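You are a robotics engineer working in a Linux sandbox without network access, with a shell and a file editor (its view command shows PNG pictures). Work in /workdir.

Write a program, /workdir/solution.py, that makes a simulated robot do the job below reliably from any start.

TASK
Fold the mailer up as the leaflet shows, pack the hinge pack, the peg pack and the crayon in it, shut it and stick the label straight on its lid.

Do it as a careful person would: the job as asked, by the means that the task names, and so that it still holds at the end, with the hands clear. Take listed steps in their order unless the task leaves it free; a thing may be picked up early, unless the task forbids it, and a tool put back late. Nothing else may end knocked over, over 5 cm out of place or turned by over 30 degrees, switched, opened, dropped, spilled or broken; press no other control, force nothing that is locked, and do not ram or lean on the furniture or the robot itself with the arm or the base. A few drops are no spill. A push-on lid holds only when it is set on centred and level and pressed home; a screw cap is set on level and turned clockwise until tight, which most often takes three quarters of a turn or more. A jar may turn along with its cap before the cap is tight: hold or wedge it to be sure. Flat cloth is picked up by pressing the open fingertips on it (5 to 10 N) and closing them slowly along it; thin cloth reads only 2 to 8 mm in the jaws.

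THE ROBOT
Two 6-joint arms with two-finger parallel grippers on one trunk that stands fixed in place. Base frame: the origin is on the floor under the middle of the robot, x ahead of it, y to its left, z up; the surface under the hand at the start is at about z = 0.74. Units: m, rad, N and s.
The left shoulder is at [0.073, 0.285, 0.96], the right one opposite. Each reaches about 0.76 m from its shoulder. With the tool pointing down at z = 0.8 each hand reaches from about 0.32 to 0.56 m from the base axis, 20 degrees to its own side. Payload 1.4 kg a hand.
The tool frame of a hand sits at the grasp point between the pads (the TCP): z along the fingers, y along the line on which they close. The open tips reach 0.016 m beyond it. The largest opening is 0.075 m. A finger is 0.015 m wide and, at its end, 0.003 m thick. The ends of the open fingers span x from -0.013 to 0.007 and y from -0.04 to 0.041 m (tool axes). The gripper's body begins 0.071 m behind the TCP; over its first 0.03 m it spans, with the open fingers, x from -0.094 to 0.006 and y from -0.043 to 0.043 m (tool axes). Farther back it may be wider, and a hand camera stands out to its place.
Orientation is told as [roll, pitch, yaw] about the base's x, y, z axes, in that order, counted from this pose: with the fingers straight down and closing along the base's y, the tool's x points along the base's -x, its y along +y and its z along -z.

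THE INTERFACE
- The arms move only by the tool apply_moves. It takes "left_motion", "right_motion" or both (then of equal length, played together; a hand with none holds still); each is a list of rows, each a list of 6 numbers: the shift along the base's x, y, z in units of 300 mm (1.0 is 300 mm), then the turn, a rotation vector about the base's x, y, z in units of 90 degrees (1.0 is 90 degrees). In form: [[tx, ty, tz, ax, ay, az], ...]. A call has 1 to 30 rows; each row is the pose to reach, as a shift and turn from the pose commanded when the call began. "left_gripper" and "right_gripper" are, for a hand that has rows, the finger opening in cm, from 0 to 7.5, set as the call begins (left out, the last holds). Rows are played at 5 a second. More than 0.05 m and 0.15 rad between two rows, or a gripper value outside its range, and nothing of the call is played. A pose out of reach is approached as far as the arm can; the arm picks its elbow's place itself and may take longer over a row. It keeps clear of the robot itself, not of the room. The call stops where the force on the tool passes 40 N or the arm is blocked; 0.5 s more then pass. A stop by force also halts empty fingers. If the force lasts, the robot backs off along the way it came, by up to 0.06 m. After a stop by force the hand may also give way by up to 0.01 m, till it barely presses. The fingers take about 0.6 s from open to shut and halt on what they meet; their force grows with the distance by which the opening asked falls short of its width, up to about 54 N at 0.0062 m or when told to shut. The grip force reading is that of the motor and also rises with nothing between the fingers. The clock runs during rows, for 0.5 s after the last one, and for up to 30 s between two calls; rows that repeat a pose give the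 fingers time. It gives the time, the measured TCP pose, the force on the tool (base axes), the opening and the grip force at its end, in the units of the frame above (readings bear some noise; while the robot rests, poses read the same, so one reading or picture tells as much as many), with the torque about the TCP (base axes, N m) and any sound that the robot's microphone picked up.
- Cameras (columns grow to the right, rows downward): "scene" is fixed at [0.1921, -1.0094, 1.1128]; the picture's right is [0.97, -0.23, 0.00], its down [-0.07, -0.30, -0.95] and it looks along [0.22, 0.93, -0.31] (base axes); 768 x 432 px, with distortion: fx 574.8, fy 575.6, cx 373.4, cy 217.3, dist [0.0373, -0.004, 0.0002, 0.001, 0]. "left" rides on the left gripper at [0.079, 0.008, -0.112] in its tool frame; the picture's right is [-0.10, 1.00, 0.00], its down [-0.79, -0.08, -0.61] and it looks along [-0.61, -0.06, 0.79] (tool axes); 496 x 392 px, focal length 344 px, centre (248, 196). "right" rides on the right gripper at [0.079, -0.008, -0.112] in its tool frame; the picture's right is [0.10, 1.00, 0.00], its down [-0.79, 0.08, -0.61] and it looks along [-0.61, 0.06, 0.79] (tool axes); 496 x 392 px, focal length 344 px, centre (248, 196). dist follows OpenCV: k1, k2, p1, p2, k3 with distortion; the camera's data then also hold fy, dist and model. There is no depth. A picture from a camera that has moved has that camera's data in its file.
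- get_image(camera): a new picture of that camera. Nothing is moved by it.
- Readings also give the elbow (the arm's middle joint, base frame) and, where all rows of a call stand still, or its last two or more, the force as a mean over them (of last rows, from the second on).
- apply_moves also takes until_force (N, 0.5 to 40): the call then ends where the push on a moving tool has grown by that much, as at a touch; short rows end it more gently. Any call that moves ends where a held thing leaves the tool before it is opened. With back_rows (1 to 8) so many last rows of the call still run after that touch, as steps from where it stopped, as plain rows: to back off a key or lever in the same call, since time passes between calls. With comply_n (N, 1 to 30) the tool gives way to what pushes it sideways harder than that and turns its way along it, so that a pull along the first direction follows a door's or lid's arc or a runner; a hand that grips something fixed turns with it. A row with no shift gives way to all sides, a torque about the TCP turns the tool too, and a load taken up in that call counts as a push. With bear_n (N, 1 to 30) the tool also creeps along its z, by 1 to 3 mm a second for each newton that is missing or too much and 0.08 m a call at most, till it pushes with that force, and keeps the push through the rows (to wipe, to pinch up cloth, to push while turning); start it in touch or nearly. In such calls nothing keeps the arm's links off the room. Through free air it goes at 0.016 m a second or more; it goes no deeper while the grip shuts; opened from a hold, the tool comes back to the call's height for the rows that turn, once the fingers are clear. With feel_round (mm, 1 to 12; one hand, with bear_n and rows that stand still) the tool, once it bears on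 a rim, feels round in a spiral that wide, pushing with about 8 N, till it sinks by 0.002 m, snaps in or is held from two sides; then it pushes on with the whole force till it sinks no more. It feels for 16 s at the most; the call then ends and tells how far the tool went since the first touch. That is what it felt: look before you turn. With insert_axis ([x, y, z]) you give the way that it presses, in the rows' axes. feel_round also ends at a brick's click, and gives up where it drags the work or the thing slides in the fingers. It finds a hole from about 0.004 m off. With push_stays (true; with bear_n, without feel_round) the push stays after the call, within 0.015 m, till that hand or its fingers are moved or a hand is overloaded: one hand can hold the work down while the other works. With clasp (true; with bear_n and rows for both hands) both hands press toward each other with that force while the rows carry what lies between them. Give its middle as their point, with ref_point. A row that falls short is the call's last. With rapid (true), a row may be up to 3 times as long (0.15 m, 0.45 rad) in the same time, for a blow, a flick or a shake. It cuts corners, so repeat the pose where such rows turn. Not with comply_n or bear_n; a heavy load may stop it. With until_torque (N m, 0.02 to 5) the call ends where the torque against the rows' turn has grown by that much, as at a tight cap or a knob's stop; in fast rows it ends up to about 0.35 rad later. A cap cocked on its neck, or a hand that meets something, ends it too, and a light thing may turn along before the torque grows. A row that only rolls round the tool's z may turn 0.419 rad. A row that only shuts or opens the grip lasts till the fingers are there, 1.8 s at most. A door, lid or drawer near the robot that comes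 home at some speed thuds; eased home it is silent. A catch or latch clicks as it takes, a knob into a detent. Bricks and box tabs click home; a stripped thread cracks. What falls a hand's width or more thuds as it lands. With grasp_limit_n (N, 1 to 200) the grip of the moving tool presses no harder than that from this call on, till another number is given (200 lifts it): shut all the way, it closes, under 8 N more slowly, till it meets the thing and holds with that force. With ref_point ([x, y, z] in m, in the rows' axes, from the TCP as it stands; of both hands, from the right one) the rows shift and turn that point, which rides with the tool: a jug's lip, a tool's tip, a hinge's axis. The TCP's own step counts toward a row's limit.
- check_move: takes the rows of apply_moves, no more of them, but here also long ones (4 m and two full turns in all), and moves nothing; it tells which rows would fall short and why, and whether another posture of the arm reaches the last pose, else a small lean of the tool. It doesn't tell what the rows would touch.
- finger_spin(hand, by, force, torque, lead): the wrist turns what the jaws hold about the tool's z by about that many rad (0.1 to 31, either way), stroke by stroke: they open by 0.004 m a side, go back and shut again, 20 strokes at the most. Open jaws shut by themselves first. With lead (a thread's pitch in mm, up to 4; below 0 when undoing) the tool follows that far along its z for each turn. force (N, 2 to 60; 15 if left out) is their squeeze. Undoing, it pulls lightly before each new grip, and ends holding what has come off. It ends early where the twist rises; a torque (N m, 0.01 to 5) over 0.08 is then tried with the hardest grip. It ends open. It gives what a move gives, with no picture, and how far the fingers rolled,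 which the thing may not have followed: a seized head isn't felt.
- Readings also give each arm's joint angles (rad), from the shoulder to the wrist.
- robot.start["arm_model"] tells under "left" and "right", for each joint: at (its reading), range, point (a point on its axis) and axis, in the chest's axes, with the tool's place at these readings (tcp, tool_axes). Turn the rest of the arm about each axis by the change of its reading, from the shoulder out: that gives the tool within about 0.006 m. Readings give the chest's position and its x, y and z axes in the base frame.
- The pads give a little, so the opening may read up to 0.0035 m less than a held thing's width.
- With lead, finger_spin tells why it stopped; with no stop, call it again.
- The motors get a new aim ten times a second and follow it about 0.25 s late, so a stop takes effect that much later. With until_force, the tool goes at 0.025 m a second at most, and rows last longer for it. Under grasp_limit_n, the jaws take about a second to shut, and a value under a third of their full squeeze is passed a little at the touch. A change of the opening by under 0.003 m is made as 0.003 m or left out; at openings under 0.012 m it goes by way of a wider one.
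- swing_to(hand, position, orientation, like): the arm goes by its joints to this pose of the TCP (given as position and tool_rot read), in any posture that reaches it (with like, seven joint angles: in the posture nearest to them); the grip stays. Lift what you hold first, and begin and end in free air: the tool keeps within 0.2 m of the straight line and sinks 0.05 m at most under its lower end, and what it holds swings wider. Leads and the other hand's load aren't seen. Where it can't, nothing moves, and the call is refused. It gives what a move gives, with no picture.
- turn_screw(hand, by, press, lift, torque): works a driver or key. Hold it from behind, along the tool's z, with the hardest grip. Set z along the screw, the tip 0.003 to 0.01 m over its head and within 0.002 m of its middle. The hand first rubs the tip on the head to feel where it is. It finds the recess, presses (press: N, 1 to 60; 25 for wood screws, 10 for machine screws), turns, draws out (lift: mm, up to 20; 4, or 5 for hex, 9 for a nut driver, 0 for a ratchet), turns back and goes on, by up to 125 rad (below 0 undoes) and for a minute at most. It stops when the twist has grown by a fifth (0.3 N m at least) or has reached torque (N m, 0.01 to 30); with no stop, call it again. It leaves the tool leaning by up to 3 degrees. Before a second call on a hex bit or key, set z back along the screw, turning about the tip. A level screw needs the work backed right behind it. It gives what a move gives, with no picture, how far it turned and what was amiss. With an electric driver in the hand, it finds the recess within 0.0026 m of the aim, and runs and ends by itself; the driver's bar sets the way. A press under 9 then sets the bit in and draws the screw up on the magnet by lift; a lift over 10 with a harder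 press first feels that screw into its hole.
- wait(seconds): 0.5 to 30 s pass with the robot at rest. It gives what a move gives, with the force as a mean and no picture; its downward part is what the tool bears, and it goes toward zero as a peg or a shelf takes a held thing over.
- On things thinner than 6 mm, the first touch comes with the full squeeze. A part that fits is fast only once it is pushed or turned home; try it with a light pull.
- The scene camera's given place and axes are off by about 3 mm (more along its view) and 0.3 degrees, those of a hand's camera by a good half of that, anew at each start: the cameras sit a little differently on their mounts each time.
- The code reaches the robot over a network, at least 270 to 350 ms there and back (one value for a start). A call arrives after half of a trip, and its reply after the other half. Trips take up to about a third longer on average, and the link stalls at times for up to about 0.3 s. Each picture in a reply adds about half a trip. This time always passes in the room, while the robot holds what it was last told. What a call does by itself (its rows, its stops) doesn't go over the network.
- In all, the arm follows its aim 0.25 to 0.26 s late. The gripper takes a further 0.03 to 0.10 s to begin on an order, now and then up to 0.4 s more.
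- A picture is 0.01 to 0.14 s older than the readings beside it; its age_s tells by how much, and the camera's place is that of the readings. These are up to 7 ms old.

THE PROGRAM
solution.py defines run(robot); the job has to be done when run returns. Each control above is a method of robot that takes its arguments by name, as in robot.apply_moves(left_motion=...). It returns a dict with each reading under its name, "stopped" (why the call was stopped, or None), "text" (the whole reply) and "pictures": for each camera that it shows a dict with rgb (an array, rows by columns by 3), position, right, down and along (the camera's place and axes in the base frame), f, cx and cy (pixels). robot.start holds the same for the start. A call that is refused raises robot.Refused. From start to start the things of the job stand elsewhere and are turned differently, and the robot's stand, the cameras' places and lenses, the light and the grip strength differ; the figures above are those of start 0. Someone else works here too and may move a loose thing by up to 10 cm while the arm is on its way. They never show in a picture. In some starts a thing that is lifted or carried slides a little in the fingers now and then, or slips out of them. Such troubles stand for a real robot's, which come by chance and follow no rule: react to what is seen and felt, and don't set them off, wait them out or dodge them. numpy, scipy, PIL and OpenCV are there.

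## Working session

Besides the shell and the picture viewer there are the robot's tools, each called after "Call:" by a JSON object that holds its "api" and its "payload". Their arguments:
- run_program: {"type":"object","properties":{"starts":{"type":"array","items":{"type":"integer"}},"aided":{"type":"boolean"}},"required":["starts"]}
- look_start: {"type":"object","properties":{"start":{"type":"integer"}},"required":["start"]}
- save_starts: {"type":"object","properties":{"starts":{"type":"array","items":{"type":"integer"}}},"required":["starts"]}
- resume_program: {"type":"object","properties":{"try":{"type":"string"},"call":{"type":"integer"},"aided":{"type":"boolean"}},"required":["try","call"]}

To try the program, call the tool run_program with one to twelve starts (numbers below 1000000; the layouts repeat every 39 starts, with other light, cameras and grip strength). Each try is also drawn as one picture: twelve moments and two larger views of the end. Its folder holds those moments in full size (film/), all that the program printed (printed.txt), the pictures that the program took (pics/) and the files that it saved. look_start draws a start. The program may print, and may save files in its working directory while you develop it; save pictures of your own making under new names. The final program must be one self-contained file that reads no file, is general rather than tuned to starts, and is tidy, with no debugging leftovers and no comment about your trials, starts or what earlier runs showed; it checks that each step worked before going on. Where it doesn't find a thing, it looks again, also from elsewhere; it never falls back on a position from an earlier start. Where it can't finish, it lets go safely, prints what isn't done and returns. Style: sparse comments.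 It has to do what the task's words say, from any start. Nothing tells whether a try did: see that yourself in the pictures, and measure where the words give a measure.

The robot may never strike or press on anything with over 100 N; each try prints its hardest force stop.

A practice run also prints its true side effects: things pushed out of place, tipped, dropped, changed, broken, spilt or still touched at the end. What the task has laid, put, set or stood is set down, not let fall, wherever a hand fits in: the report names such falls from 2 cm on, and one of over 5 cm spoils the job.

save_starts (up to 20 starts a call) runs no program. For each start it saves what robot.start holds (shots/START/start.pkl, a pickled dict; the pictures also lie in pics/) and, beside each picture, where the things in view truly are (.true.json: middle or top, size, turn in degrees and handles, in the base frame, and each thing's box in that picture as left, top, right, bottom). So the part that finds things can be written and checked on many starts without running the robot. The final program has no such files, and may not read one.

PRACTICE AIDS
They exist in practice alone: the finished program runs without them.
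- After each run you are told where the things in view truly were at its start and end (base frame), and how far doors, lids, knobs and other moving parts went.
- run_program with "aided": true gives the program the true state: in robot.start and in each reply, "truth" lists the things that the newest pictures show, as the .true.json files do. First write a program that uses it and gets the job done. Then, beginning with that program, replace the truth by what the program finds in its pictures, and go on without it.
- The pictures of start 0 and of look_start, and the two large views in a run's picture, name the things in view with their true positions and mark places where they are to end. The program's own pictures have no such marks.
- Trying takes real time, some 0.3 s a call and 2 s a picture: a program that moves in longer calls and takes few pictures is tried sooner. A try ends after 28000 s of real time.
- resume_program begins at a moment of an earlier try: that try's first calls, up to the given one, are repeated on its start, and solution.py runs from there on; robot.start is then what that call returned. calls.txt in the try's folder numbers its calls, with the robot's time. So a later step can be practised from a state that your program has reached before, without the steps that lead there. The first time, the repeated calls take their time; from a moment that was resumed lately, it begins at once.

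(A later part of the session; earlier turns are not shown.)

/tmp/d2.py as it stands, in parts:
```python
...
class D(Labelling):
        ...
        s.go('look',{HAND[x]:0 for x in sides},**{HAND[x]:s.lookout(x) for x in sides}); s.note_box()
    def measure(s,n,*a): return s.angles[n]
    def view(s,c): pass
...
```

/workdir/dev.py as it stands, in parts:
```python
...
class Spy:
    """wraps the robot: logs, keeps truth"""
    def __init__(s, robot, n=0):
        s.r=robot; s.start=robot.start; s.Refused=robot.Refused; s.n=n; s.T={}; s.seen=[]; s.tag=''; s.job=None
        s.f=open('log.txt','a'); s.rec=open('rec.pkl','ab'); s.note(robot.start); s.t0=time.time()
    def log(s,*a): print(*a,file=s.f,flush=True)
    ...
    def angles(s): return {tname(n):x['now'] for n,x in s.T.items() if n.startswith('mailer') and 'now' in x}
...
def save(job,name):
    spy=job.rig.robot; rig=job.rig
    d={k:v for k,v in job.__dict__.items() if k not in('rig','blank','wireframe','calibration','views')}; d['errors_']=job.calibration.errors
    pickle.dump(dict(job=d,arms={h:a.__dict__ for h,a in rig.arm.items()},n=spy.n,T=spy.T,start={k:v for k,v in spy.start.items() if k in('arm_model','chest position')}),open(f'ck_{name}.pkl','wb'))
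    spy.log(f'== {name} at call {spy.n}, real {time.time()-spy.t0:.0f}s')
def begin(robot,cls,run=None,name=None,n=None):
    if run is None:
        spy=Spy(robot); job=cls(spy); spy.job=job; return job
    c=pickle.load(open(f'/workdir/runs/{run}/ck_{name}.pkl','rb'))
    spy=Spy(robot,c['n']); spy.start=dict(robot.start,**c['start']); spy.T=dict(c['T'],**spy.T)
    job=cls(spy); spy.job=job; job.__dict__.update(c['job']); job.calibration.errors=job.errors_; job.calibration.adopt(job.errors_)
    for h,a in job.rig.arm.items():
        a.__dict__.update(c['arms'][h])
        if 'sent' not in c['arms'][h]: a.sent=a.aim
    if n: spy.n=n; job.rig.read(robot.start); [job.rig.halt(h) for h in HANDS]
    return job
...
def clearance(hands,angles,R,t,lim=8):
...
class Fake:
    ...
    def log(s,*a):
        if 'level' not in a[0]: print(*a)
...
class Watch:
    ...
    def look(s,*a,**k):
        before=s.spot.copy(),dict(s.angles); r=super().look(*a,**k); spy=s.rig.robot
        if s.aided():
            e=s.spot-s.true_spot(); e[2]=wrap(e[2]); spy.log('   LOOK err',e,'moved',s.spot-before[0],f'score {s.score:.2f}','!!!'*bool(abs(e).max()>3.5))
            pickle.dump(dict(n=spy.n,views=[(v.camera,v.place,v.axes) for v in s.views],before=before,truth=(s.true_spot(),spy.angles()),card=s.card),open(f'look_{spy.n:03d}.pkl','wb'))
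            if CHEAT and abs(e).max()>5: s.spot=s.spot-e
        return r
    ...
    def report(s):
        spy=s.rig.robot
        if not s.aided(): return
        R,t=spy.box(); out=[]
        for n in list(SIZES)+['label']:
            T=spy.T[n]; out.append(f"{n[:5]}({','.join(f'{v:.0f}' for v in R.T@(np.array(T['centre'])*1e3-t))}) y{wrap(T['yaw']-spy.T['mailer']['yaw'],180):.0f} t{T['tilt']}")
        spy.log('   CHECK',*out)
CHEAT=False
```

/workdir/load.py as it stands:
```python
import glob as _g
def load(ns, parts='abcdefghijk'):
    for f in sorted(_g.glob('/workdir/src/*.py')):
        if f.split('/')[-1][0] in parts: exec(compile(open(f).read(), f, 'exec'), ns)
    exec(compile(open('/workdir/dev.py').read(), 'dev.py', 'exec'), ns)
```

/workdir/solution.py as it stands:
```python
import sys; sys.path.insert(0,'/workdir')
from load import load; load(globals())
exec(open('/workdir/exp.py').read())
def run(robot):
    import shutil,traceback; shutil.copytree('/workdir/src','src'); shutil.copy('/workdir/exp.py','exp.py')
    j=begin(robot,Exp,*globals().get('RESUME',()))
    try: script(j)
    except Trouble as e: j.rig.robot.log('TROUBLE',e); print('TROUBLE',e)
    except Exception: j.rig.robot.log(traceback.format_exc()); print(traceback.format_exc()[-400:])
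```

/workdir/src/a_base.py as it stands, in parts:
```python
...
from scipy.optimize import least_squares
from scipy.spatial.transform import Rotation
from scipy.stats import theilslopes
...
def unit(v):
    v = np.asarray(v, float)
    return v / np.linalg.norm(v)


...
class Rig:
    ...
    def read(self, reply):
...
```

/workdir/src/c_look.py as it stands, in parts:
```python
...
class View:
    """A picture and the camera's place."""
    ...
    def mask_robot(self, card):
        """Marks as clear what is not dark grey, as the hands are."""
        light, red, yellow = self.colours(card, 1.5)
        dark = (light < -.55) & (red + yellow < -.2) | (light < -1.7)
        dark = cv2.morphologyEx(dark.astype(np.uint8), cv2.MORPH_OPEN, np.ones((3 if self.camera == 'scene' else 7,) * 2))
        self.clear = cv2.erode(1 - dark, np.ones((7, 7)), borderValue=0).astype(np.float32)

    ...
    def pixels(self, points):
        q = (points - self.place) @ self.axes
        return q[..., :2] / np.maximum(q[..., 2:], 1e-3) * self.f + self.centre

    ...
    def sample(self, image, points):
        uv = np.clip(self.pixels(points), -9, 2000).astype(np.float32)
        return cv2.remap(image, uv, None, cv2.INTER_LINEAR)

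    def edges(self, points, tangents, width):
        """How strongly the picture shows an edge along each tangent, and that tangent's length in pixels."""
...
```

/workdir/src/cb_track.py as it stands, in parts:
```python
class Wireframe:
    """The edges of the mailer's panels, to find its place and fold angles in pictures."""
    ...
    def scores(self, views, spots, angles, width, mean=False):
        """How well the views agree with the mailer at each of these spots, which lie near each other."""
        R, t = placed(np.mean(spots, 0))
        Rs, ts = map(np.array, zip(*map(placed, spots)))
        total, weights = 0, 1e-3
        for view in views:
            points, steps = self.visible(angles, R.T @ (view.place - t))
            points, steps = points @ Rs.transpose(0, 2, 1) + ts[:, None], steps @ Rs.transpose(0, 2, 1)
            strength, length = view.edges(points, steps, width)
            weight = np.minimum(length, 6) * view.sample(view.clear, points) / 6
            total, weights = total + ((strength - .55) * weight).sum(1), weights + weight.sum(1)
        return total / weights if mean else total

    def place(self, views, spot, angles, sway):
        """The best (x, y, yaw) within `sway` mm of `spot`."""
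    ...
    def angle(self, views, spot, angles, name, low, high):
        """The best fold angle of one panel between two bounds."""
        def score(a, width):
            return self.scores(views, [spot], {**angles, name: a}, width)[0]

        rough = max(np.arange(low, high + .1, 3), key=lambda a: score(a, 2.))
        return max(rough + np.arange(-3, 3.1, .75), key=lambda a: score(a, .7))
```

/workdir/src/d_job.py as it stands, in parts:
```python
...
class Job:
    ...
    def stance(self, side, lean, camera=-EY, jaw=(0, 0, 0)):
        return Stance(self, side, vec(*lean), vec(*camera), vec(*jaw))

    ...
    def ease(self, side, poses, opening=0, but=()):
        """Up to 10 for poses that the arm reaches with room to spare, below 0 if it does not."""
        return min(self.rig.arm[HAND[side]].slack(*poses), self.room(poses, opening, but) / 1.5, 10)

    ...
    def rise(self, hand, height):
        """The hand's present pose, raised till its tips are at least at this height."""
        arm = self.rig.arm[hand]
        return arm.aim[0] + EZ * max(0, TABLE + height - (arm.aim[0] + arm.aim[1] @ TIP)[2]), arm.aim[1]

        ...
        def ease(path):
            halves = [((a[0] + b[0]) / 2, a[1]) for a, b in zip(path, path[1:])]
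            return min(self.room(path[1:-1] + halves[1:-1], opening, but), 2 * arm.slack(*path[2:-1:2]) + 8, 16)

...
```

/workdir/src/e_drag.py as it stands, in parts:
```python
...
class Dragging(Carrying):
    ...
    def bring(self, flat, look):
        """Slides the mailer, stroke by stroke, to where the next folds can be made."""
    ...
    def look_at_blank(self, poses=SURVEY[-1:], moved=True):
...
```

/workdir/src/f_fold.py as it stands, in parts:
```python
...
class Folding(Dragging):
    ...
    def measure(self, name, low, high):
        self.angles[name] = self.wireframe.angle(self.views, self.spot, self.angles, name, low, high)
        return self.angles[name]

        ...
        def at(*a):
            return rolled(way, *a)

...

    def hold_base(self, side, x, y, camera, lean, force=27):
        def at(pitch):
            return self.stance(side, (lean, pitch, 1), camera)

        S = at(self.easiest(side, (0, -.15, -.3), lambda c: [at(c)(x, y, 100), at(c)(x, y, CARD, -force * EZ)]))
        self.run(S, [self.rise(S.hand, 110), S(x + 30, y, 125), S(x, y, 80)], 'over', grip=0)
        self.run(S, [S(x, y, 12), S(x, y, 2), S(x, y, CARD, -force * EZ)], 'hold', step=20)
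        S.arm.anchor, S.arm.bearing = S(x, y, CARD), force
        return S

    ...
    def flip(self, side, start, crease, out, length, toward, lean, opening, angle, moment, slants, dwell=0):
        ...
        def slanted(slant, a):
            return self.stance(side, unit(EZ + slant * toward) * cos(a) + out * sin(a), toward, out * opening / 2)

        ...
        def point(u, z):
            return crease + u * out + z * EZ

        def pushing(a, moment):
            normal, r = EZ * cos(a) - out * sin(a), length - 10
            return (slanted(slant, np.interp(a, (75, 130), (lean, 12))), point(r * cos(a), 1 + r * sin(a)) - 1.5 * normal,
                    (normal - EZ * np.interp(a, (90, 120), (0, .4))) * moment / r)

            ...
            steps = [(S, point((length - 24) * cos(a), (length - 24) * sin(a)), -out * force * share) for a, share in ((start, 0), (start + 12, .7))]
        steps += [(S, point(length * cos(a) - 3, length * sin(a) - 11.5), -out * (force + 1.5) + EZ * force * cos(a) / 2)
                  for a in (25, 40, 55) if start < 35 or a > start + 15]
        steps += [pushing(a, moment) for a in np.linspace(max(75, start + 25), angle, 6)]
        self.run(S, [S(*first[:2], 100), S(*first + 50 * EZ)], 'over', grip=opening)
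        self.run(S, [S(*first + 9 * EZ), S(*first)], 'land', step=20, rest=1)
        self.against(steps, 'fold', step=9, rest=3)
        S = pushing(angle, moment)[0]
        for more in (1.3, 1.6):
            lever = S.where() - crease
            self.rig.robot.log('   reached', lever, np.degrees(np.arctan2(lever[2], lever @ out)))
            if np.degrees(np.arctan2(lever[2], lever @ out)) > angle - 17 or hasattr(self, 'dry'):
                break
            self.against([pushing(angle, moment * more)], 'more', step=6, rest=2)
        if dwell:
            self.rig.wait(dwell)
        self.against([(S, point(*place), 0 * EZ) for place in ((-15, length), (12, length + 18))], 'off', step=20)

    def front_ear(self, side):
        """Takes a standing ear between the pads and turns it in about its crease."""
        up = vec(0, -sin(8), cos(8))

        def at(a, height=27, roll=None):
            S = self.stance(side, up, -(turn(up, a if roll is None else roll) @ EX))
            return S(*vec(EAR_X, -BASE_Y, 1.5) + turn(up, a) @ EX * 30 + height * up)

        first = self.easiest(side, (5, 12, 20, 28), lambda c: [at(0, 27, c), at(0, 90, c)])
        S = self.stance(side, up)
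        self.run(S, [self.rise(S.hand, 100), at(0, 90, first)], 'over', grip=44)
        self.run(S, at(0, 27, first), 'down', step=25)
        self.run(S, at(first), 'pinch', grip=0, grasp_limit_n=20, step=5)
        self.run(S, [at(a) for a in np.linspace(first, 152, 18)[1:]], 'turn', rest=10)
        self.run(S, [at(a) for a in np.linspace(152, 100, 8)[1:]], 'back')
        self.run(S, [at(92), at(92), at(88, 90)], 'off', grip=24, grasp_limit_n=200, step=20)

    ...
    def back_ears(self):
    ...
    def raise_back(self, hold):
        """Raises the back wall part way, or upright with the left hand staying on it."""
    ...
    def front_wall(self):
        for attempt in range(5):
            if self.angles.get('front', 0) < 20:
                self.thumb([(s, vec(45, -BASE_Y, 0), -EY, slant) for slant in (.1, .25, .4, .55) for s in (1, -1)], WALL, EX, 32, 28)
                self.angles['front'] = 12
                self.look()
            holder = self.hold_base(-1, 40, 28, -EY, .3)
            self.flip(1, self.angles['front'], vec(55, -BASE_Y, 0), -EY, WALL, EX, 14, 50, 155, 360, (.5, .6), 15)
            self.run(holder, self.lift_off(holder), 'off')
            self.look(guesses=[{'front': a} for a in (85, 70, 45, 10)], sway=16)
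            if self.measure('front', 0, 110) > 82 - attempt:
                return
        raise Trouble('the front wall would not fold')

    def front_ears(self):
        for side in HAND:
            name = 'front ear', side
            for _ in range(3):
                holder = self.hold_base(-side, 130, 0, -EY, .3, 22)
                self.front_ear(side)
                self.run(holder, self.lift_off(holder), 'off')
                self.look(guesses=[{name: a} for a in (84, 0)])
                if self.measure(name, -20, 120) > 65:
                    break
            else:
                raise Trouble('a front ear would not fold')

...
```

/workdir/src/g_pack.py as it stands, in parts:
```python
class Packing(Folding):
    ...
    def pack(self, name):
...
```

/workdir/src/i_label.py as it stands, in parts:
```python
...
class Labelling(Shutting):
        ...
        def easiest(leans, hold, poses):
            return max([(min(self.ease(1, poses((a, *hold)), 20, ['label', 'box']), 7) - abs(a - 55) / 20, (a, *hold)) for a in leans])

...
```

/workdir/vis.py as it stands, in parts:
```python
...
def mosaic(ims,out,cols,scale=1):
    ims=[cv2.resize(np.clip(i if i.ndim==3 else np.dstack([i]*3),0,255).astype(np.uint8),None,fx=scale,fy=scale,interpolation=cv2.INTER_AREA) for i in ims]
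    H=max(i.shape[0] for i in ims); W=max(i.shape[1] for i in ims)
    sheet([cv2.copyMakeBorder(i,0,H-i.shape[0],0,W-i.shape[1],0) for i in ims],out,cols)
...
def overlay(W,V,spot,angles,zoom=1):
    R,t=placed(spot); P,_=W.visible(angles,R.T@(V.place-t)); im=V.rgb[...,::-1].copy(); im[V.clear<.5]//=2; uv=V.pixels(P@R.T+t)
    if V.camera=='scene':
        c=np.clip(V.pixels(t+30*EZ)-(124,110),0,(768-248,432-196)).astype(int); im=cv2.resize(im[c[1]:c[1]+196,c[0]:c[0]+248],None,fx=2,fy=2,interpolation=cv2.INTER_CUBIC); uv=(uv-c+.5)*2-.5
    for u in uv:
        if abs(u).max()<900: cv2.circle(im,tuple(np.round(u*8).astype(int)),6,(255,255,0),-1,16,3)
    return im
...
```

```bash
cd /workdir && cat src/i_label.py
```

```text
LID_TOP, LID_MIDDLE, BITE = 59.5, 2.5, 12


class Labelling(Shutting):
    """A way to hold the label is (the pads' lean from upright, the hand's turn between them, the camera's side)."""

    @staticmethod
    def pinching(tip, out, way, gap=0):
        """The pose with the tips at `tip`, for a hand that comes from the side `out`."""
        lean, swing, camera = way
        across, up = np.cross(EZ, out), out * sin(lean) + EZ * cos(lean)
        normal, axis = np.cross(up, across), up * cos(swing) + across * sin(swing)
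        R = tool_axes(axis, camera * np.cross(axis, normal))
        return tip + normal * gap - R @ TIP, R

    def peeling(self, way):
        """Poses before the label's free end, at it, and pulled away from the feeder."""
        R, t = placed(self.blocks['label'][0])
        out = -R @ EX
        end = t + FEEDER[2] * EZ + out * LABEL[0] / 2
        return [self.pinching(end + out * u + EZ * z, out, way) for u, z in ((35, 50), (16, 2), (-BITE, 0), (35, 82))]

    def laying(self, spot, way, slope, length=81, aside=0, rise=0, gap=0):
        """The pose in which the label, at this slope, has its far end in place on the lid."""
        R, t = placed(spot)
        tip = vec(-aside, LID_MIDDLE + LABEL[0] / 2 - length * cos(slope), LID_TOP + length * sin(slope) + rise)
        return self.pinching(t + R @ tip, -R @ EY, way, gap)

    def label_ways(self, spot):
        """(ease, way to peel, way to lay) with the box at this spot."""
        def easiest(leans, hold, poses):
            return max([(min(self.ease(1, poses((a, *hold)), 20, ['label', 'box']), 7) - abs(a - 55) / 20, (a, *hold)) for a in leans])

        found = []
        for hold in [(swing, camera) for swing in (0, -15, 15, -30, 30, 45) for camera in (-1, 1)]:
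            take = easiest((55, 65, 45, 36, 28), hold, self.peeling)
            put = easiest((55, 45), hold, lambda way: [self.laying(spot, way, a) for a in (7, 97 - way[0])])
            found.append((min(take[0], put[0]) - abs(hold[0]) / 100, take[1], put[1]))
        return max(found)

    def turn_box(self, degrees):
        """Turns the shut box with a fingertip of each hand on its lid."""
        stances = [self.stance(side, (.3, -.2, 1)) for side in HAND]

        def at(S, a, z, force=None):
            a *= S.axes[:, 0] @ self.R @ EX
            return S(68 * cos(a), 68 * sin(a), z, force and (0, 3 * np.sign(a), -force))

        self.go('over', {S.hand: 0 for S in stances}, **{S.hand: self.way(side, at(S, 0, 80), 100) for side, S in zip(HAND, stances)})
        self.go('turn', step=5, rest=2, **{S.hand: [at(S, 0, 62)] + [at(S, a, LID_TOP, 7) for a in np.linspace(0, degrees, 5)] for S in stances})
        self.go('off', **{S.hand: self.lift_off(S, 40) for S in stances})
        self.spot = self.spot + degrees * EZ
        self.look(sway=25)

    def sight_label(self):
        """Looks closely at the label on its feeder. False if it is not there."""
        R, t = placed(self.blocks['label'][0])
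        toward = unit((self.rig.arm['right'].points[0] - t) * vec(1, 1, 0))

        def watching(back, z, lean):
            R = tool_axes(EZ + lean * toward, toward)
            return t + toward * back + z * EZ - R @ TIP, R

        choices = [(back, z, lean) for back in (50, 80, 110) for z in (150, 175) for lean in (0, .15, .3, .5)]
        self.travel(1, watching(*self.easiest(1, choices, lambda c: [watching(*c)], 75, 5)), 'over', grip={'right': 75}, rest=2)
        found = min(find_label(self.view('right'), self.card['right'], FEEDER[2]), key=lambda s: s[0], default=[9])
        if found[0] < 2:
            self.blocks['label'] = found[1], LABEL + FEEDER * EZ
        return found[0] < 2

    def peel(self):
        arm = self.rig.arm['right']
        if not self.sight_label():
            self.find_feeder([])
            self.sight_label()
        ease, way, put = self.label_ways(self.spot)
        before, near, pinch, away = self.peeling(way)
        self.rig.robot.log('   way', ease, way, put)
        self.go('near', {'right': 17 / sin(way[0])}, right=self.way(1, before, 125) + [near], grasp_limit_n=200, rest=1)
        self.go('in', right=(pinch[0] + near[0] - arm.p, pinch[1]), step=10, rest=1)
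        self.go('pinch', {'right': 0}, rest=2)
        miss = placed(self.blocks['label'][0])[0].T @ (arm.tip - pinch[0] - pinch[1] @ TIP)
        self.go('pull', right=away, step=6, rest=1)
        return put, LABEL[0] - BITE + 3 - miss[0], miss[1]

    def lay(self, way, length, aside):
        arm, slope = self.rig.arm['right'], 97 - way[0]
        S = self.stance(-1, (.7, 0, 1), EX)
        hover = self.laying(self.spot, way, slope, length, aside, 8)
        self.go('carry', right=self.way(1, hover, 145), rest=1)
        self.view('left'), self.view('scene')
        lag = (hover[0] - arm.p) * vec(1, 1, 0)

        def at(a, **options):
            p, R = self.laying(self.spot, way, a, length - (slope - a) / 25, aside, **options)
            return p + lag, R

        self.go('touch', {'left': 0}, right=at(slope, rise=8), left=S(90, 25, 130), rest=1)
        self.go('arc', right=[at(slope, rise=-1)] + [at(a) for a in np.linspace(slope, 7, 6)[1:]], step=3.5, rest=1)
        self.run(S, [S(0, 28, 80), S(0, 28, 62), S(0, 28, 59, -4 * EZ)], 'press', step=15, rest=1)
        p, R = at(7, gap=5)
        self.go('open', {'right': 10}, right=(p, R), rest=2)
        self.go('away', right=[(p + self.R @ step, R) for step in ((0, -30, 4), (0, -45, 40))], step=6)
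        self.go('off', left=self.lift_off(S, 50), right=(p + self.R @ vec(120, -45, 60), R))

    def smooth(self):
        """Presses the label on, from its far end to its near one."""
        S = self.stance(-1, (0, -.25, 1))
        self.aside(1)
        self.run(S, self.way(-1, S(0, 40, 85), 100), 'over', grip=34)
        for y in (40, 21, 2, -17, -36):
            self.run(S, [S(0, y, 70), S(0, y, 61), S(0, y, 59, -7 * EZ), S(0, y, 59, -7 * EZ), S(0, y, 61), S(0, y, 72)], 'dab', step=12)

    def label(self):
        for _ in range(3):
            turned = next((a for a in (0, 10, 20, 30) if self.label_ways(self.spot + a * EZ)[0] > 4), 0)
            if not turned:
                break
            self.turn_box(turned + 3)
        self.lay(*self.peel())
        self.look()
        self.smooth()
        self.look()
```

```bash
cd /workdir && python - <<'EOF'
p='dev.py'; s=open(p).read()
s=s.replace("def begin(robot,cls,run=None,name=None,n=None):\n","""def which(robot):
    if robot.start['t']<1: return ()
    q=np.r_[robot.start['left_joint angles'],robot.start['right_joint angles']][[0,1,3,4,5,6,7,8,10,11,12,13]]; found=[]
    for f in sorted(glob.glob('/workdir/runs/*/ck_*.pkl'))[::-1][:400]:
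        c=pickle.load(open(f,'rb'))
        if 'q' in c['arms']['left']: found.append((abs(np.r_[c['arms']['left']['q'],c['arms']['right']['q']]-q).max(),f.split('/')[-2],f.split('ck_')[1][:-4]))
    print(min(found)); return min(found)[1:]
def begin(robot,cls,run=None,name=None,n=None):
""")
s=s.replace("    spy=Spy(robot,c['n']);","    spy=Spy(robot,c['n']); spy.stage=name; spy.log('resumed',run,name);")
s=s.replace("s.seen=[]; s.tag=''; s.job=None","s.seen=[]; s.tag=''; s.job=None; s.stage=None")
open(p,'w').write(s)
p='solution.py'; s=open(p).read()
s=s.replace("*globals().get('RESUME',())","*which(robot)")
open(p,'w').write(s)
EOF
cat > exp.py <<'EOF'
CHEAT=False
STOP=None
class Exp(Watch,Labelling): pass
def script(j):
    def A():
        j.bring(True,j.look_at_blank); j.look_at_blank(CLOSE_LOOKS,False)
    def B():
        j.back_ears()
        if j.spot[0]<376: j.raise_back(False)
        j.bring(False,lambda:j.look(sway=25))
    def front(): j.front_wall(); j.front_ears()
    def packed():
        for n in PACKING: j.pack(n)
        j.report()
    stages=dict(survey=j.survey,A=A,B=B,front=front,raised=lambda:j.raise_back(True),box=j.side_walls,packed=packed,shut=j.shut,done=j.label)
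    names=list(stages); at=j.rig.robot.stage
    for n in names[names.index(at)+1 if at else 0:]:
        stages[n](); save(j,n)
        if n==STOP: break
    j.report()
EOF
sed -i 's/^CHEAT=False$/CHEAT=False/' exp.py; python /tmp/d2.py 390 0 -90 | head -50
```

```text
25 hold l.body/beL=7
83 over l:9
174 around l.body/wL=-1
178 sweep r.body/wR=2
179 close r.body/wR=-0
180 close r.body/wR=1
183 sweep l.body/wL=2
184 close l.body/wL=-0
185 close l.body/wL=1
226 look t540 l:31 r:21 
```

```bash
cd /workdir && cat > /tmp/h.py <<'EOF'
exec(open('/workdir/vis.py').read())
F=Fake(25,(388,0,-90)); j=Folding(F); j.spot=vec(388,0,-90)
for B in (0,32,40):
  for x,y,lean,pitch in((40,28,.3,0),(40,28,.3,-.15),(40,28,.3,-.3),(32,28,.2,-.15),(32,28,.1,-.15),(36,28,.2,-.3)):
    S=j.stance(-1,(lean,pitch,1),-EY); P=j.stance(1,unit(EZ+.5*EX)*cos(12)-EY*sin(12),EX,-EY*25)
    hands={'left':(*S(x,y,3),0),'right':(*P(55,-14,30),50)}
    c=clearance(hands,{'back':B,'front':143,('back ear',-1):88,('back ear',1):88},j.R,j.t,15)
    print(B,x,lean,pitch,round(j.ease(-1,[S(x,y,3,-27*EZ),S(x,y,100)])),{k:round(v) for k,v in c.items() if k[0]=='l' and 'tip' not in k})
EOF
python /tmp/h.py
```

```text
0 40 0.3 0 10 {'l.body/beL': 13}
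0 40 0.3 -0.15 10 {}
0 40 0.3 -0.3 10 {}
0 32 0.2 -0.15 10 {}
0 32 0.1 -0.15 10 {'l.motor/r.body': 20}
0 36 0.2 -0.3 10 {}
32 40 0.3 0 10 {'l.fin+/beL': 11, 'l.body/beL': 0, 'l.body/wL': 14}
32 40 0.3 -0.15 10 {'l.fin+/beL': 13, 'l.body/beL': 5}
32 40 0.3 -0.3 10 {'l.fin+/beL': 14, 'l.body/beL': 12}
32 32 0.2 -0.15 10 {'l.body/beL': 11}
32 32 0.1 -0.15 10 {'l.motor/r.body': 20}
32 36 0.2 -0.3 10 {}
40 40 0.3 0 10 {'l.fin+/B': 14, 'l.fin+/L': 14, 'l.fin+/beL': 11, 'l.body/L': 5, 'l.body/beL': -1, 'l.body/wL': 1}
40 40 0.3 -0.15 10 {'l.fin+/beL': 12, 'l.body/beL': 3}
40 40 0.3 -0.3 10 {'l.fin+/beL': 13, 'l.body/beL': 9}
40 32 0.2 -0.15 10 {'l.body/beL': 9}
40 32 0.1 -0.15 10 {'l.motor/r.body': 20}
40 36 0.2 -0.3 10 {'l.body/beL': 13}
```

```bash
cd /workdir && python - <<'EOF'
p='src/f_fold.py'; s=open(p).read()
s=s.replace("def hold_base(self, side, x, y, camera, lean, force=27):","def hold_base(self, side, x, y, camera, lean, force=27, pitches=(0, -.15, -.3)):")
s=s.replace("self.easiest(side, (0, -.15, -.3), lambda c: [at(c)(x, y, 100)","self.easiest(side, pitches, lambda c: [at(c)(x, y, 100)")
s=s.replace("[self.rise(S.hand, 110), S(x + 30, y, 125), S(x, y, 80)]","[self.rise(S.hand, 110), S(x + 30, min(y, 10), 125), S(x, min(y, 10), 80)]")
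s=s.replace("self.hold_base(-1, 40, 28, -EY, .3)","self.hold_base(-1, 34, 30, -EY, .17, pitches=(-.2, -.3))")
open(p,'w').write(s)
EOF
python /tmp/d2.py 390 0 -90 | head -3
```

```text
25 hold l.body/beL=7
43 fold l.body/r.body=19
83 over l:9
```

Call:
{"api": "resume_program", "payload": {"try": "056_start25", "call": 89, "aided": true}}

```text
start 25: the program ran to its end; ended at 501 s after 73 calls; force stops 0; side effects: none; picture: runs/057_start25/film.png
truly, at the start (base frame, m): mailer middle [0.401, -0.025, 0.741], turned -102.0 degrees; hinge pack middle [0.4, 0.317, 0.75], turned -66.0 degrees; mailer inside top [0.405, -0.026, 0.743], turned -102.0 degrees; peg pack middle [0.509, 0.283, 0.749], turned 38.0 degrees; crayon middle [0.332, -0.349, 0.749], turned -53.0 degrees; label middle [0.552, -0.335, 0.815], turned -100.0 degrees; mailer right wall top middle [0.368, -0.182, 0.741], turned to 0.0 degrees (shut 90.0, open 0.0); mailer right inner wall middle [0.361, -0.213, 0.741], turned to 0.0 degrees (shut 90.0, open 0.0); mailer left front ear middle [0.346, 0.108, 0.741], turned to -0.0 degrees (shut 90.0, open 0.0); mailer right outer wall middle [0.375, -0.15, 0.741], turned to -0.0 degrees (shut 90.0, open 0.0); mailer right back ear middle [0.456, -0.158, 0.741], turned to 0.0 degrees (shut 90.0, open 0.0); mailer right front ear middle [0.297, -0.124, 0.741], turned to -0.0 degrees (shut 90.0, open 0.0); mailer left outer wall middle [0.428, 0.099, 0.741], turned to -0.0 degrees (shut 90.0, open 0.0); mailer left wall top middle [0.435, 0.131, 0.741], turned to 0.0 degrees (shut 90.0, open 0.0); mailer front wall middle [0.32, -0.008, 0.741], turned to 0.0 degrees (shut 90.0, open 0.0); mailer left inner wall middle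 [0.441, 0.162, 0.741], turned to 0.0 degrees (shut 90.0, open 0.0)
truly, at the end (base frame, m): mailer middle [0.385, -0.021, 0.742], turned -93.0 degrees; hinge pack middle [0.4, 0.317, 0.75], turned -66.0 degrees; mailer inside top [0.389, -0.021, 0.743], turned -93.0 degrees; peg pack middle [0.509, 0.283, 0.749], turned 38.0 degrees; crayon middle [0.332, -0.349, 0.749], turned -53.0 degrees; label middle [0.552, -0.335, 0.815], turned -100.0 degrees; mailer right front ear middle [0.312, -0.132, 0.769], turned to -35.3 degrees (shut 90.0, open 0.0); mailer left front ear middle [0.323, 0.097, 0.769], turned to -35.3 degrees (shut 90.0, open 0.0); mailer right inner wall middle [0.376, -0.212, 0.742], turned to 0.1 degrees (shut 90.0, open 0.0); mailer left inner wall middle [0.394, 0.171, 0.742], turned to 0.0 degrees (shut 90.0, open 0.0); mailer right wall top middle [0.377, -0.181, 0.742], turned to -0.1 degrees (shut 90.0, open 0.0); mailer left wall top middle [0.393, 0.139, 0.742], turned to -0.1 degrees (shut 90.0, open 0.0); mailer right outer wall middle [0.379, -0.148, 0.742], turned to 0.0 degrees (shut 90.0, open 0.0); mailer left outer wall middle [0.391, 0.106, 0.742], turned to 0.0 degrees (shut 90.0, open 0.0); mailer left back ear middle [0.471, 0.07, 0.765], turned to 89.0 degrees (shut 90.0, open 0.0); mailer right back ear middle [0.462, -0.119, 0.765], turned to 91.1 degrees (shut 90.0, open 0.0)
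truly, parts that move: mailer right wall top turns from 90 (shut) to 0 (open) degrees: 0 at the start, -0.1 to 0 on the way, -0.1 at the end; mailer right inner wall turns from 90 (shut) to 0 (open) degrees: 0 at the start, 0 to 0.1 on the way, 0.1 at the end; mailer left front ear turns from 90 (shut) to 0 (open) degrees: -0 at the start, -64.4 to -0 on the way, -35.3 at the end; mailer right outer wall turns from 90 (shut) to 0 (open) degrees: -0 at the start, -0 to 0.1 on the way, 0 at the end; mailer right back ear turns from 90 (shut) to 0 (open) degrees: 0 at the start, 0 to 170.6 on the way, 91.1 at the end; mailer right front ear turns from 90 (shut) to 0 (open) degrees: -0 at the start, -64.4 to -0 on the way, -35.3 at the end; mailer left outer wall turns from 90 (shut) to 0 (open) degrees: -0 at the start, -0 to 0.1 on the way, 0 at the end; mailer left wall top turns from 90 (shut) to 0 (open) degrees: 0 at the start, -0.1 to 0 on the way, -0.1 at the end
(np.float64(0.0020000000000000018), '056_start25', 'B')
TROUBLE the front wall would not fold
```

```bash
cd /workdir; ./sm 057
```

```text
## 057_start25: strokes 0 stops 0 reach 0
F 74/94 !!!;F 74/91 !!!;F 74/90 !!!;F 74/92 !!!;F 74/91 !!!;TROUBLE the front wall would not fold;
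```

```bash
cd /workdir && grep -vE 'img|choice|level' runs/057_start25/log.txt | sed -E 's/ (be)[LR]\??=-?[0-9]+//g' | cut -c1-150 | sed -n 10,36p; cat > /tmp/lk.py <<'EOF'
exec(open('/workdir/vis.py').read())
def looked(run,n):
    L=pickle.load(open(f'/workdir/runs/{run}/look_{n:03d}.pkl','rb')); Vs=[]
    for k,(c,p,A) in enumerate(L['views']):
        m=n-len(L['views'])+1+k; d=pickle.load(open(f'/workdir/runs/{run}/p{m:03d}_{c}.pkl','rb')); V=View(d['pic'],c); V.place,V.axes=p,A; V.mask_robot(L['card'][c]); Vs.append(V)
    return L,Vs
if __name__=='__main__':
    W=Wireframe(); ims=[]
    for a in sys.argv[1:]:
        run,n=a.split(':'); L,Vs=looked(run,int(n)); ims+=[overlay(W,V,*L['truth']) for V in Vs]
    mosaic(ims,'/workdir/v/m.png',3,.7)
EOF
ls runs/057_start25/look*
```

```text
102 over t272 L(-35,8,82) d(-1,-2,2) F(-0,0,0) g0  M384,-20,-93 F=14
103 hold t275 L(-38,22,-4) d(53,64,76) F(-0,1,28) g0  M384,-20,-93 F=14
104 over t279 R(54,-96,60) d(-1,1,2) F(-0,-1,2) g50  M384,-20,-93 F=14
105 land t280 R(54,-96,12) d(-1,1,4) F(3,-2,9) g50  M384,-20,-93 F=14
106 fold t288 L(-37,19,-4) d(55,82,75) F(-1,1,31) g0 R(56,8,39) d(-16,-1,25) F(3,-4,13) g50  M385,-20,-93 feL=-18 feR=-18 F=144
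107  t289 L(-37,19,-4) d(54,78,75) F(-2,2,30) g0 R(57,9,36) d(-17,3,28) F(1,-4,15) g50  M385,-20,-93 feL=-30 feR=-30 F=148
   reached [ 1.3 39.2 30.4] 142.19239304410846
108  t305  M385,-20,-93 feL=-64 feR=-64 F=157
109 off t307 L(-36,22,-3) d(51,56,76) F(-1,-1,29) g0 R(54,-40,81) d(-1,2,-0) F(1,-0,-2) g50  M385,-20,-93 feL=-35 feR=-35 F=94
110 off t309 L(-35,21,76) d(2,-1,-1) F(0,0,-1) g0  M385,-21,-93 feL=-35 feR=-35 F=94
111 look t314 L(-195,-69,169) d(-0,1,-1) F(1,1,1) g0 R(194,-70,170) d(-1,-0,0) F(-0,-1,-1) g0  M385,-21,-93 feL=-35 feR=-35 F?=94
   LOOK err [ 0.5 -0.2  0.1] moved [ 0.8 -0.9  0.3] score 1.20 
   MEASURE F 74 true 94 !!!
115 over t322 L(-36,8,81) d(-2,-2,1) F(-0,-1,-0) g0  M385,-21,-93 feL=-35 feR=-35 F=94
116 hold t325 L(-37,21,-4) d(54,62,76) F(-1,-1,27) g0  M385,-21,-93 feL=-35 feR?=-35 F=94
117 over t328 R(56,-59,91) d(1,1,2) F(1,-0,-0) g50  M385,-21,-93 feL=-35 feR=-35 F=94
118 land t330 R(55,-59,41) d(-0,1,2) F(-0,1,-0) g50  M385,-21,-93 feL=-35 feR=-35 F=94
119 fold t336 L(-38,19,-4) d(54,78,76) F(-1,2,30) g0 R(73,8,13) d(-0,1,6) F(2,-1,3) g50  M385,-21,-93 feL=-35 feR=-35 F=92
   reached [18.2 37.4  7.7] 168.41972293845743
120  t352  M385,-21,-93 feL=-35 feR=-35 F=92
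121 off t354 L(-37,21,-4) d(50,55,75) F(-2,-1,29) g0 R(53,-39,80) d(-2,2,-1) F(-1,1,-0) g50  M385,-21,-93 feL=-35 feR=-35 F=91
122 off t356 L(-36,22,74) d(1,0,-2) F(0,-0,-1) g0  M385,-21,-93 feL=-35 feR=-35 F=91
123 look t360 L(-195,-69,169) d(0,1,-1) F(-0,1,-0) g0 R(195,-70,169) d(0,-0,-1) F(0,-0,-0) g0  M385,-21,-93 feL=-35 feR=-35 F?=91
   LOOK err [0.5 0.2 0.1] moved [0.  0.3 0. ] score 1.18 
   MEASURE F 74 true 91 !!!
127 over t368 L(-36,7,81) d(-2,-3,1) F(-1,0,1) g0  M385,-21,-93 feL=-35 feR=-35 F=91
128 hold t371 L(-37,21,-4) d(54,63,75) F(-1,-0,28) g0  M385,-21,-93 feL=-35 feR?=-35 F=91
runs/057_start25/look_101.pkl
runs/057_start25/look_114.pkl
runs/057_start25/look_126.pkl
runs/057_start25/look_138.pkl
runs/057_start25/look_150.pkl
runs/057_start25/look_162.pkl
```

```bash
cd /workdir && cat > /tmp/lk2.py <<'EOF'
__name__='x'; exec(open('/tmp/lk.py').read())
W=Wireframe(); ims=[]
for run,n in (('057_start25',114),('056_start26',239)):
    L,Vs=looked(run,n); sp,an=L['truth']; sp=W.place(Vs,sp,an,12); ims+=[overlay(W,V,sp,an) for V in Vs]
    for e in (an['front ear',1],0):
        print(run,'ears',e,[ (a,round(W.scores(Vs,[sp],{**an,'front':a,('front ear',1):e,('front ear',-1):e},.7)[0])) for a in range(70,100,3)])
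mosaic(ims,'/workdir/v/m.png',3,.7)
EOF
python /tmp/lk2.py
```

```text
057_start25 ears -35.4 [(70, 1095), (73, 1338), (76, 1103), (79, 1077), (82, 1085), (85, 1126), (88, 1241), (91, 1494), (94, 1664), (97, 1543)]
057_start25 ears 0 [(70, 1070), (73, 1349), (76, 1075), (79, 1011), (82, 996), (85, 977), (88, 988), (91, 1150), (94, 1210), (97, 1149)]
056_start26 ears -0.8 [(70, 1090), (73, 991), (76, 1057), (79, 1016), (82, 1075), (85, 999), (88, 852), (91, 893), (94, 873), (97, 857)]
056_start26 ears 0 [(70, 1090), (73, 990), (76, 1066), (79, 1022), (82, 1077), (85, 993), (88, 844), (91, 887), (94, 867), (97, 852)]
```

View /workdir/v/m.png

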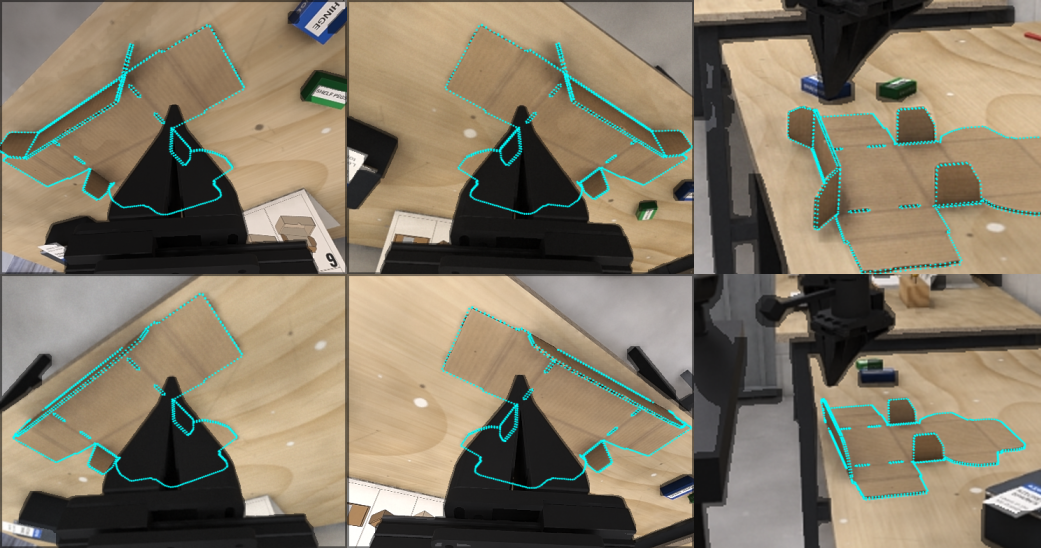

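```bash
cd /workdir && python - <<'EOF'
p='src/cb_track.py'; s=open(p).read()
s=s.replace('''            points, steps = points @ Rs.transpose(0, 2, 1) + ts[:, None], steps @ Rs.transpose(0, 2, 1)
            strength, length = view.edges(points, steps, width)
            weight = np.minimum(length, 6) * view.sample(view.clear, points) / 6
''','''            pixels = view.pixels(points @ R.T + t).clip(-1e4, 1e4)
            points, steps = points @ Rs.transpose(0, 2, 1) + ts[:, None], steps @ Rs.transpose(0, 2, 1)
            strength, length = view.edges(points, steps, width)
            # Edges that fall on each other in the picture count once.
            length = np.minimum(length, 6)
            crowd = np.exp(-cdist(pixels, pixels, 'sqeuclidean') / 10) @ length.mean(0) / 5.6
            weight = length * view.sample(view.clear, points) / np.maximum(crowd, 1.4) / 4
''')
open(p,'w').write(s)
p='src/a_base.py'; s=open(p).read()
s=s.replace("from scipy.spatial.transform","from scipy.spatial.distance import cdist\nfrom scipy.spatial.transform")
open(p,'w').write(s)
EOF
cat > /tmp/lk3.py <<'EOF'
__name__='x'; exec(open('/tmp/lk.py').read())
W=Wireframe(); t0=time.time()
for run in sys.argv[1:]:
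    out=[]
    for f in sorted(glob.glob(f'/workdir/runs/{run}/look_*.pkl'))[-9:]:
        n=int(f[-7:-4]); L,Vs=looked(run,n); sp,an=L['truth']
        if an.get('front',0)<40: continue
        s=W.place(Vs,L['before'][0],an,12); fe=an.get(('front ear',1),0)
        a0={**an,**({('front ear',1):0,('front ear',-1):0} if fe<20 and an.get(('front ear',-1),0)<20 else {})}
        out.append(f"e{abs(s-sp).max():.0f} s{W.scores(Vs,[s],an,.7,True)[0]:.2f} F{W.angle(Vs,s,a0,'front',0,110):.0f}/{an['front']:.0f}"+(f" B{W.angle(Vs,s,an,'back',0,110):.0f}/{an['back']:.0f}" if an.get('back',0)>20 else ''))
    print(run,' | '.join(out),f'{time.time()-t0:.0f}s',flush=True)
EOF
echo 057_start25 056_start26 056_start12 056_start18 056_start31 056_start8 056_start25 055_start12 055_start22 055_start6 | xargs -n 5 -P 2 env OMP_NUM_THREADS=1 python /tmp/lk3.py
```

```text
056_start8 e0 s1.21 F76/75 B28/29 4s
056_start25 e1 s1.36 F68/67 7s
057_start25 e1 s1.45 F94/94 | e1 s1.41 F91/91 | e1 s1.39 F91/90 | e1 s1.42 F92/92 | e1 s1.42 F91/91 11s
055_start12 e1 s1.37 F76/77 | e1 s1.31 F77/77 | e1 s1.29 F77/77 | e11 s0.17 F78/77 B24/26 | e0 s1.29 F77/77 B40/40 | e1 s1.18 F76/77 B90/91 | e2 s1.29 F78/77 B92/92 | e1 s1.47 F78/77 B90/92 | e1 s0.96 F69/69 B47/93 32s
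056_start26 e5 s1.30 F82/82 | e5 s1.25 F82/81 | e6 s1.12 F82/81 B38/38 | e6 s1.10 F82/81 B46/45 | e5 s1.38 F82/81 B89/89 | e3 s1.59 F82/82 B92/92 | e3 s1.64 F82/82 B90/92 | e3 s1.57 F82/82 B90/92 | e3 s1.56 F82/82 B90/92 33s
056_start12 e1 s1.38 F77/77 35s
056_start18 e0 s1.31 F68/69 38s
056_start31 e1 s1.27 F73/73 B28/29 42s
055_start22 e2 s1.24 F76/76 B30/30 | e3 s1.21 F76/76 B30/30 | e2 s1.23 F76/76 B30/30 | e2 s1.40 F76/76 B86/86 | e2 s1.50 F76/76 B90/91 | e1 s1.23 F77/76 B46/46 | e3 s1.34 F74/74 B46/46 57s
055_start6 e1 s1.46 F74/74 | e1 s1.45 F75/75 | e1 s1.46 F76/75 | e12 s0.24 F76/75 B-3/25 | e1 s1.38 F76/75 B40/40 | e1 s1.41 F76/75 B90/90 | e1 s1.48 F75/75 B92/91 | e22 s0.35 F76/75 B44/48 | e1 s1.38 F65/65 B49/48 85s
```

```bash
cd /workdir && python - <<'EOF'
p='src/f_fold.py'; s=open(p).read()
s=s.replace("normal, r = EZ * cos(a) - out * sin(a), length - 10\n","normal, r = EZ * cos(a) - out * sin(a), length - (10 if start < 35 else 17)\n")
s=s.replace("""            return (slanted(slant, np.interp(a, (75, 130), (lean, 12))), point(r * cos(a), 1 + r * sin(a)) - 1.5 * normal,
                    (normal - EZ * np.interp(a, (90, 120), (0, .4))) * moment / r)""","""            S = slanted(slant, np.interp(a, (75, 130), (lean, 12)))
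            return S, point(r * cos(a), 1 + r * sin(a)) - 1.5 * normal, normal * moment / r""")
s=s.replace("for more in (1.3, 1.6):","for more in (1.25, 1.5):").replace("> angle - 17 or","> angle - 16 or")
s=s.replace("14, 50, 155, 360, (.5, .6), 15)","14, 50, 151, 330 + 50 * attempt, (.5, .6), 15)")
s=s.replace("guesses=[{'front': a} for a in (85, 70, 45, 10)]","guesses=[{'front': a} for a in (92, 85, 78, 70, 45, 10)]")
s=s.replace("> 82 - attempt:","> 80.5 - attempt:")
s=s.replace('''        first = self.easiest(side, (5, 12, 20, 28), lambda c: [at(0, 27, c), at(0, 90, c)])
        S = self.stance(side, up)
        self.run(S, [self.rise(S.hand, 100), at(0, 90, first)], 'over', grip=44)
        self.run(S, at(0, 27, first), 'down', step=25)
''','''        first = self.easiest(side, (5, 12, 20, 28), lambda c: [at(start, 27, c), at(start, 90, c)])
        S = self.stance(side, up)
        self.run(S, [self.rise(S.hand, 100), at(start, 90, first)], 'over', grip=44)
        self.run(S, at(start, 27, first), 'down', step=25)
''')
s=s.replace('''        up = vec(0, -sin(8), cos(8))
''','''        up, start = vec(0, -cos(self.angles['front']), sin(self.angles['front'])), self.angles['front ear', side]
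''')
s=s.replace('''            name = 'front ear', side
            for _ in range(3):
''','''            name = 'front ear', side
            self.measure(name, -40, 10)
            for _ in range(3):
''')
s=s.replace("guesses=[{name: a} for a in (84, 0)])","guesses=[{name: 84}, {}])").replace("self.measure(name, -20, 120) > 65","self.measure(name, -40, 120) > 65")
open(p,'w').write(s)
EOF
sed -i 's/    def measure(s,n,\*a): return s.angles\[n\]/    def measure(s,n,*a): return s.angles.setdefault(n,0)/' /tmp/d2.py; python /tmp/d2.py 390 0 -90 | head -5
```

```text
25 hold l.body/beL=7
83 over l:9
174 around l.body/wL=-1
178 sweep r.body/wR=2
179 close r.body/wR=-0
```

Call:
{"api": "resume_program", "payload": {"try": "056_start25", "call": 89, "aided": true}}

```text
start 25: the program ran to its end; ended at 533 s after 83 calls; force stops 0; side effects: none; picture: runs/058_start25/film.png
truly, at the start (base frame, m): mailer middle [0.401, -0.025, 0.741], turned -102.0 degrees; hinge pack middle [0.4, 0.317, 0.75], turned -66.0 degrees; mailer inside top [0.405, -0.026, 0.743], turned -102.0 degrees; peg pack middle [0.509, 0.283, 0.749], turned 38.0 degrees; crayon middle [0.332, -0.349, 0.749], turned -53.0 degrees; label middle [0.552, -0.335, 0.815], turned -100.0 degrees; mailer right wall top middle [0.368, -0.182, 0.741], turned to 0.0 degrees (shut 90.0, open 0.0); mailer right inner wall middle [0.361, -0.213, 0.741], turned to 0.0 degrees (shut 90.0, open 0.0); mailer left front ear middle [0.346, 0.108, 0.741], turned to -0.0 degrees (shut 90.0, open 0.0); mailer right outer wall middle [0.375, -0.15, 0.741], turned to -0.0 degrees (shut 90.0, open 0.0); mailer right back ear middle [0.456, -0.158, 0.741], turned to 0.0 degrees (shut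 90.0, open 0.0); mailer right front ear middle [0.297, -0.124, 0.741], turned to -0.0 degrees (shut 90.0, open 0.0); mailer left outer wall middle [0.428, 0.099, 0.741], turned to -0.0 degrees (shut 90.0, open 0.0); mailer left wall top middle [0.435, 0.131, 0.741], turned to 0.0 degrees (shut 90.0, open 0.0); mailer front wall middle [0.32, -0.008, 0.741], turned to 0.0 degrees (shut 90.0, open 0.0); mailer left inner wall middle [0.441, 0.162, 0.741], turned to 0.0 degrees (shut 90.0, open 0.0)
truly, at the end (base frame, m): mailer middle [0.385, -0.022, 0.742], turned -93.0 degrees; hinge pack middle [0.4, 0.317, 0.75], turned -66.0 degrees; mailer inside top [0.389, -0.022, 0.743], turned -93.0 degrees; peg pack middle [0.509, 0.283, 0.749], turned 38.0 degrees; crayon middle [0.332, -0.349, 0.749], turned -53.0 degrees; label middle [0.552, -0.335, 0.815], turned -100.0 degrees; mailer right front ear middle [0.319, -0.137, 0.769], turned to -8.2 degrees (shut 90.0, open 0.0); mailer left front ear middle [0.332, 0.099, 0.769], turned to -8.2 degrees (shut 90.0, open 0.0); mailer left inner wall middle [0.395, 0.169, 0.742], turned to 0.0 degrees (shut 90.0, open 0.0); mailer right inner wall middle [0.375, -0.214, 0.742], turned to 0.1 degrees (shut 90.0, open 0.0); mailer left wall top middle [0.394, 0.137, 0.742], turned to -0.0 degrees (shut 90.0, open 0.0); mailer right wall top middle [0.376, -0.182, 0.742], turned to -0.1 degrees (shut 90.0, open 0.0); mailer left outer wall middle [0.392, 0.105, 0.742], turned to 0.0 degrees (shut 90.0, open 0.0); mailer right outer wall middle [0.378, -0.15, 0.742], turned to 0.0 degrees (shut 90.0, open 0.0); mailer left back ear middle [0.472, 0.069, 0.765], turned to 89.0 degrees (shut 90.0, open 0.0); mailer right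 back ear middle [0.461, -0.121, 0.765], turned to 91.1 degrees (shut 90.0, open 0.0)
truly, parts that move: mailer right wall top turns from 90 (shut) to 0 (open) degrees: 0 at the start, -0.1 to 0 on the way, -0.1 at the end; mailer right inner wall turns from 90 (shut) to 0 (open) degrees: 0 at the start, 0 to 0.1 on the way, 0.1 at the end; mailer left front ear turns from 90 (shut) to 0 (open) degrees: -0 at the start, -20.5 to -0 on the way, -8.2 at the end; mailer right outer wall turns from 90 (shut) to 0 (open) degrees: -0 at the start, -0 to 0.1 on the way, 0 at the end; mailer right back ear turns from 90 (shut) to 0 (open) degrees: 0 at the start, 0 to 91.2 on the way, 91.1 at the end; mailer right front ear turns from 90 (shut) to 0 (open) degrees: -0 at the start, -20.5 to -0 on the way, -8.2 at the end; mailer left outer wall turns from 90 (shut) to 0 (open) degrees: -0 at the start, -0 to 0.1 on the way, 0 at the end; mailer left wall top turns from 90 (shut) to 0 (open) degrees: 0 at the start, 0 to 0 on the way, -0 at the end
(np.float64(0.0020000000000000018), '056_start25', 'B')
TROUBLE the front wall would not fold
```

```bash
cd /workdir; ./sm 058
```

```text
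## 058_start25: strokes 0 stops 3 reach 0
F 70/86 !!!;F 70/86 !!!;F 70/86 !!!;F 72/86 !!!;F 70/86 !!!;TROUBLE the front wall would not fold;
```

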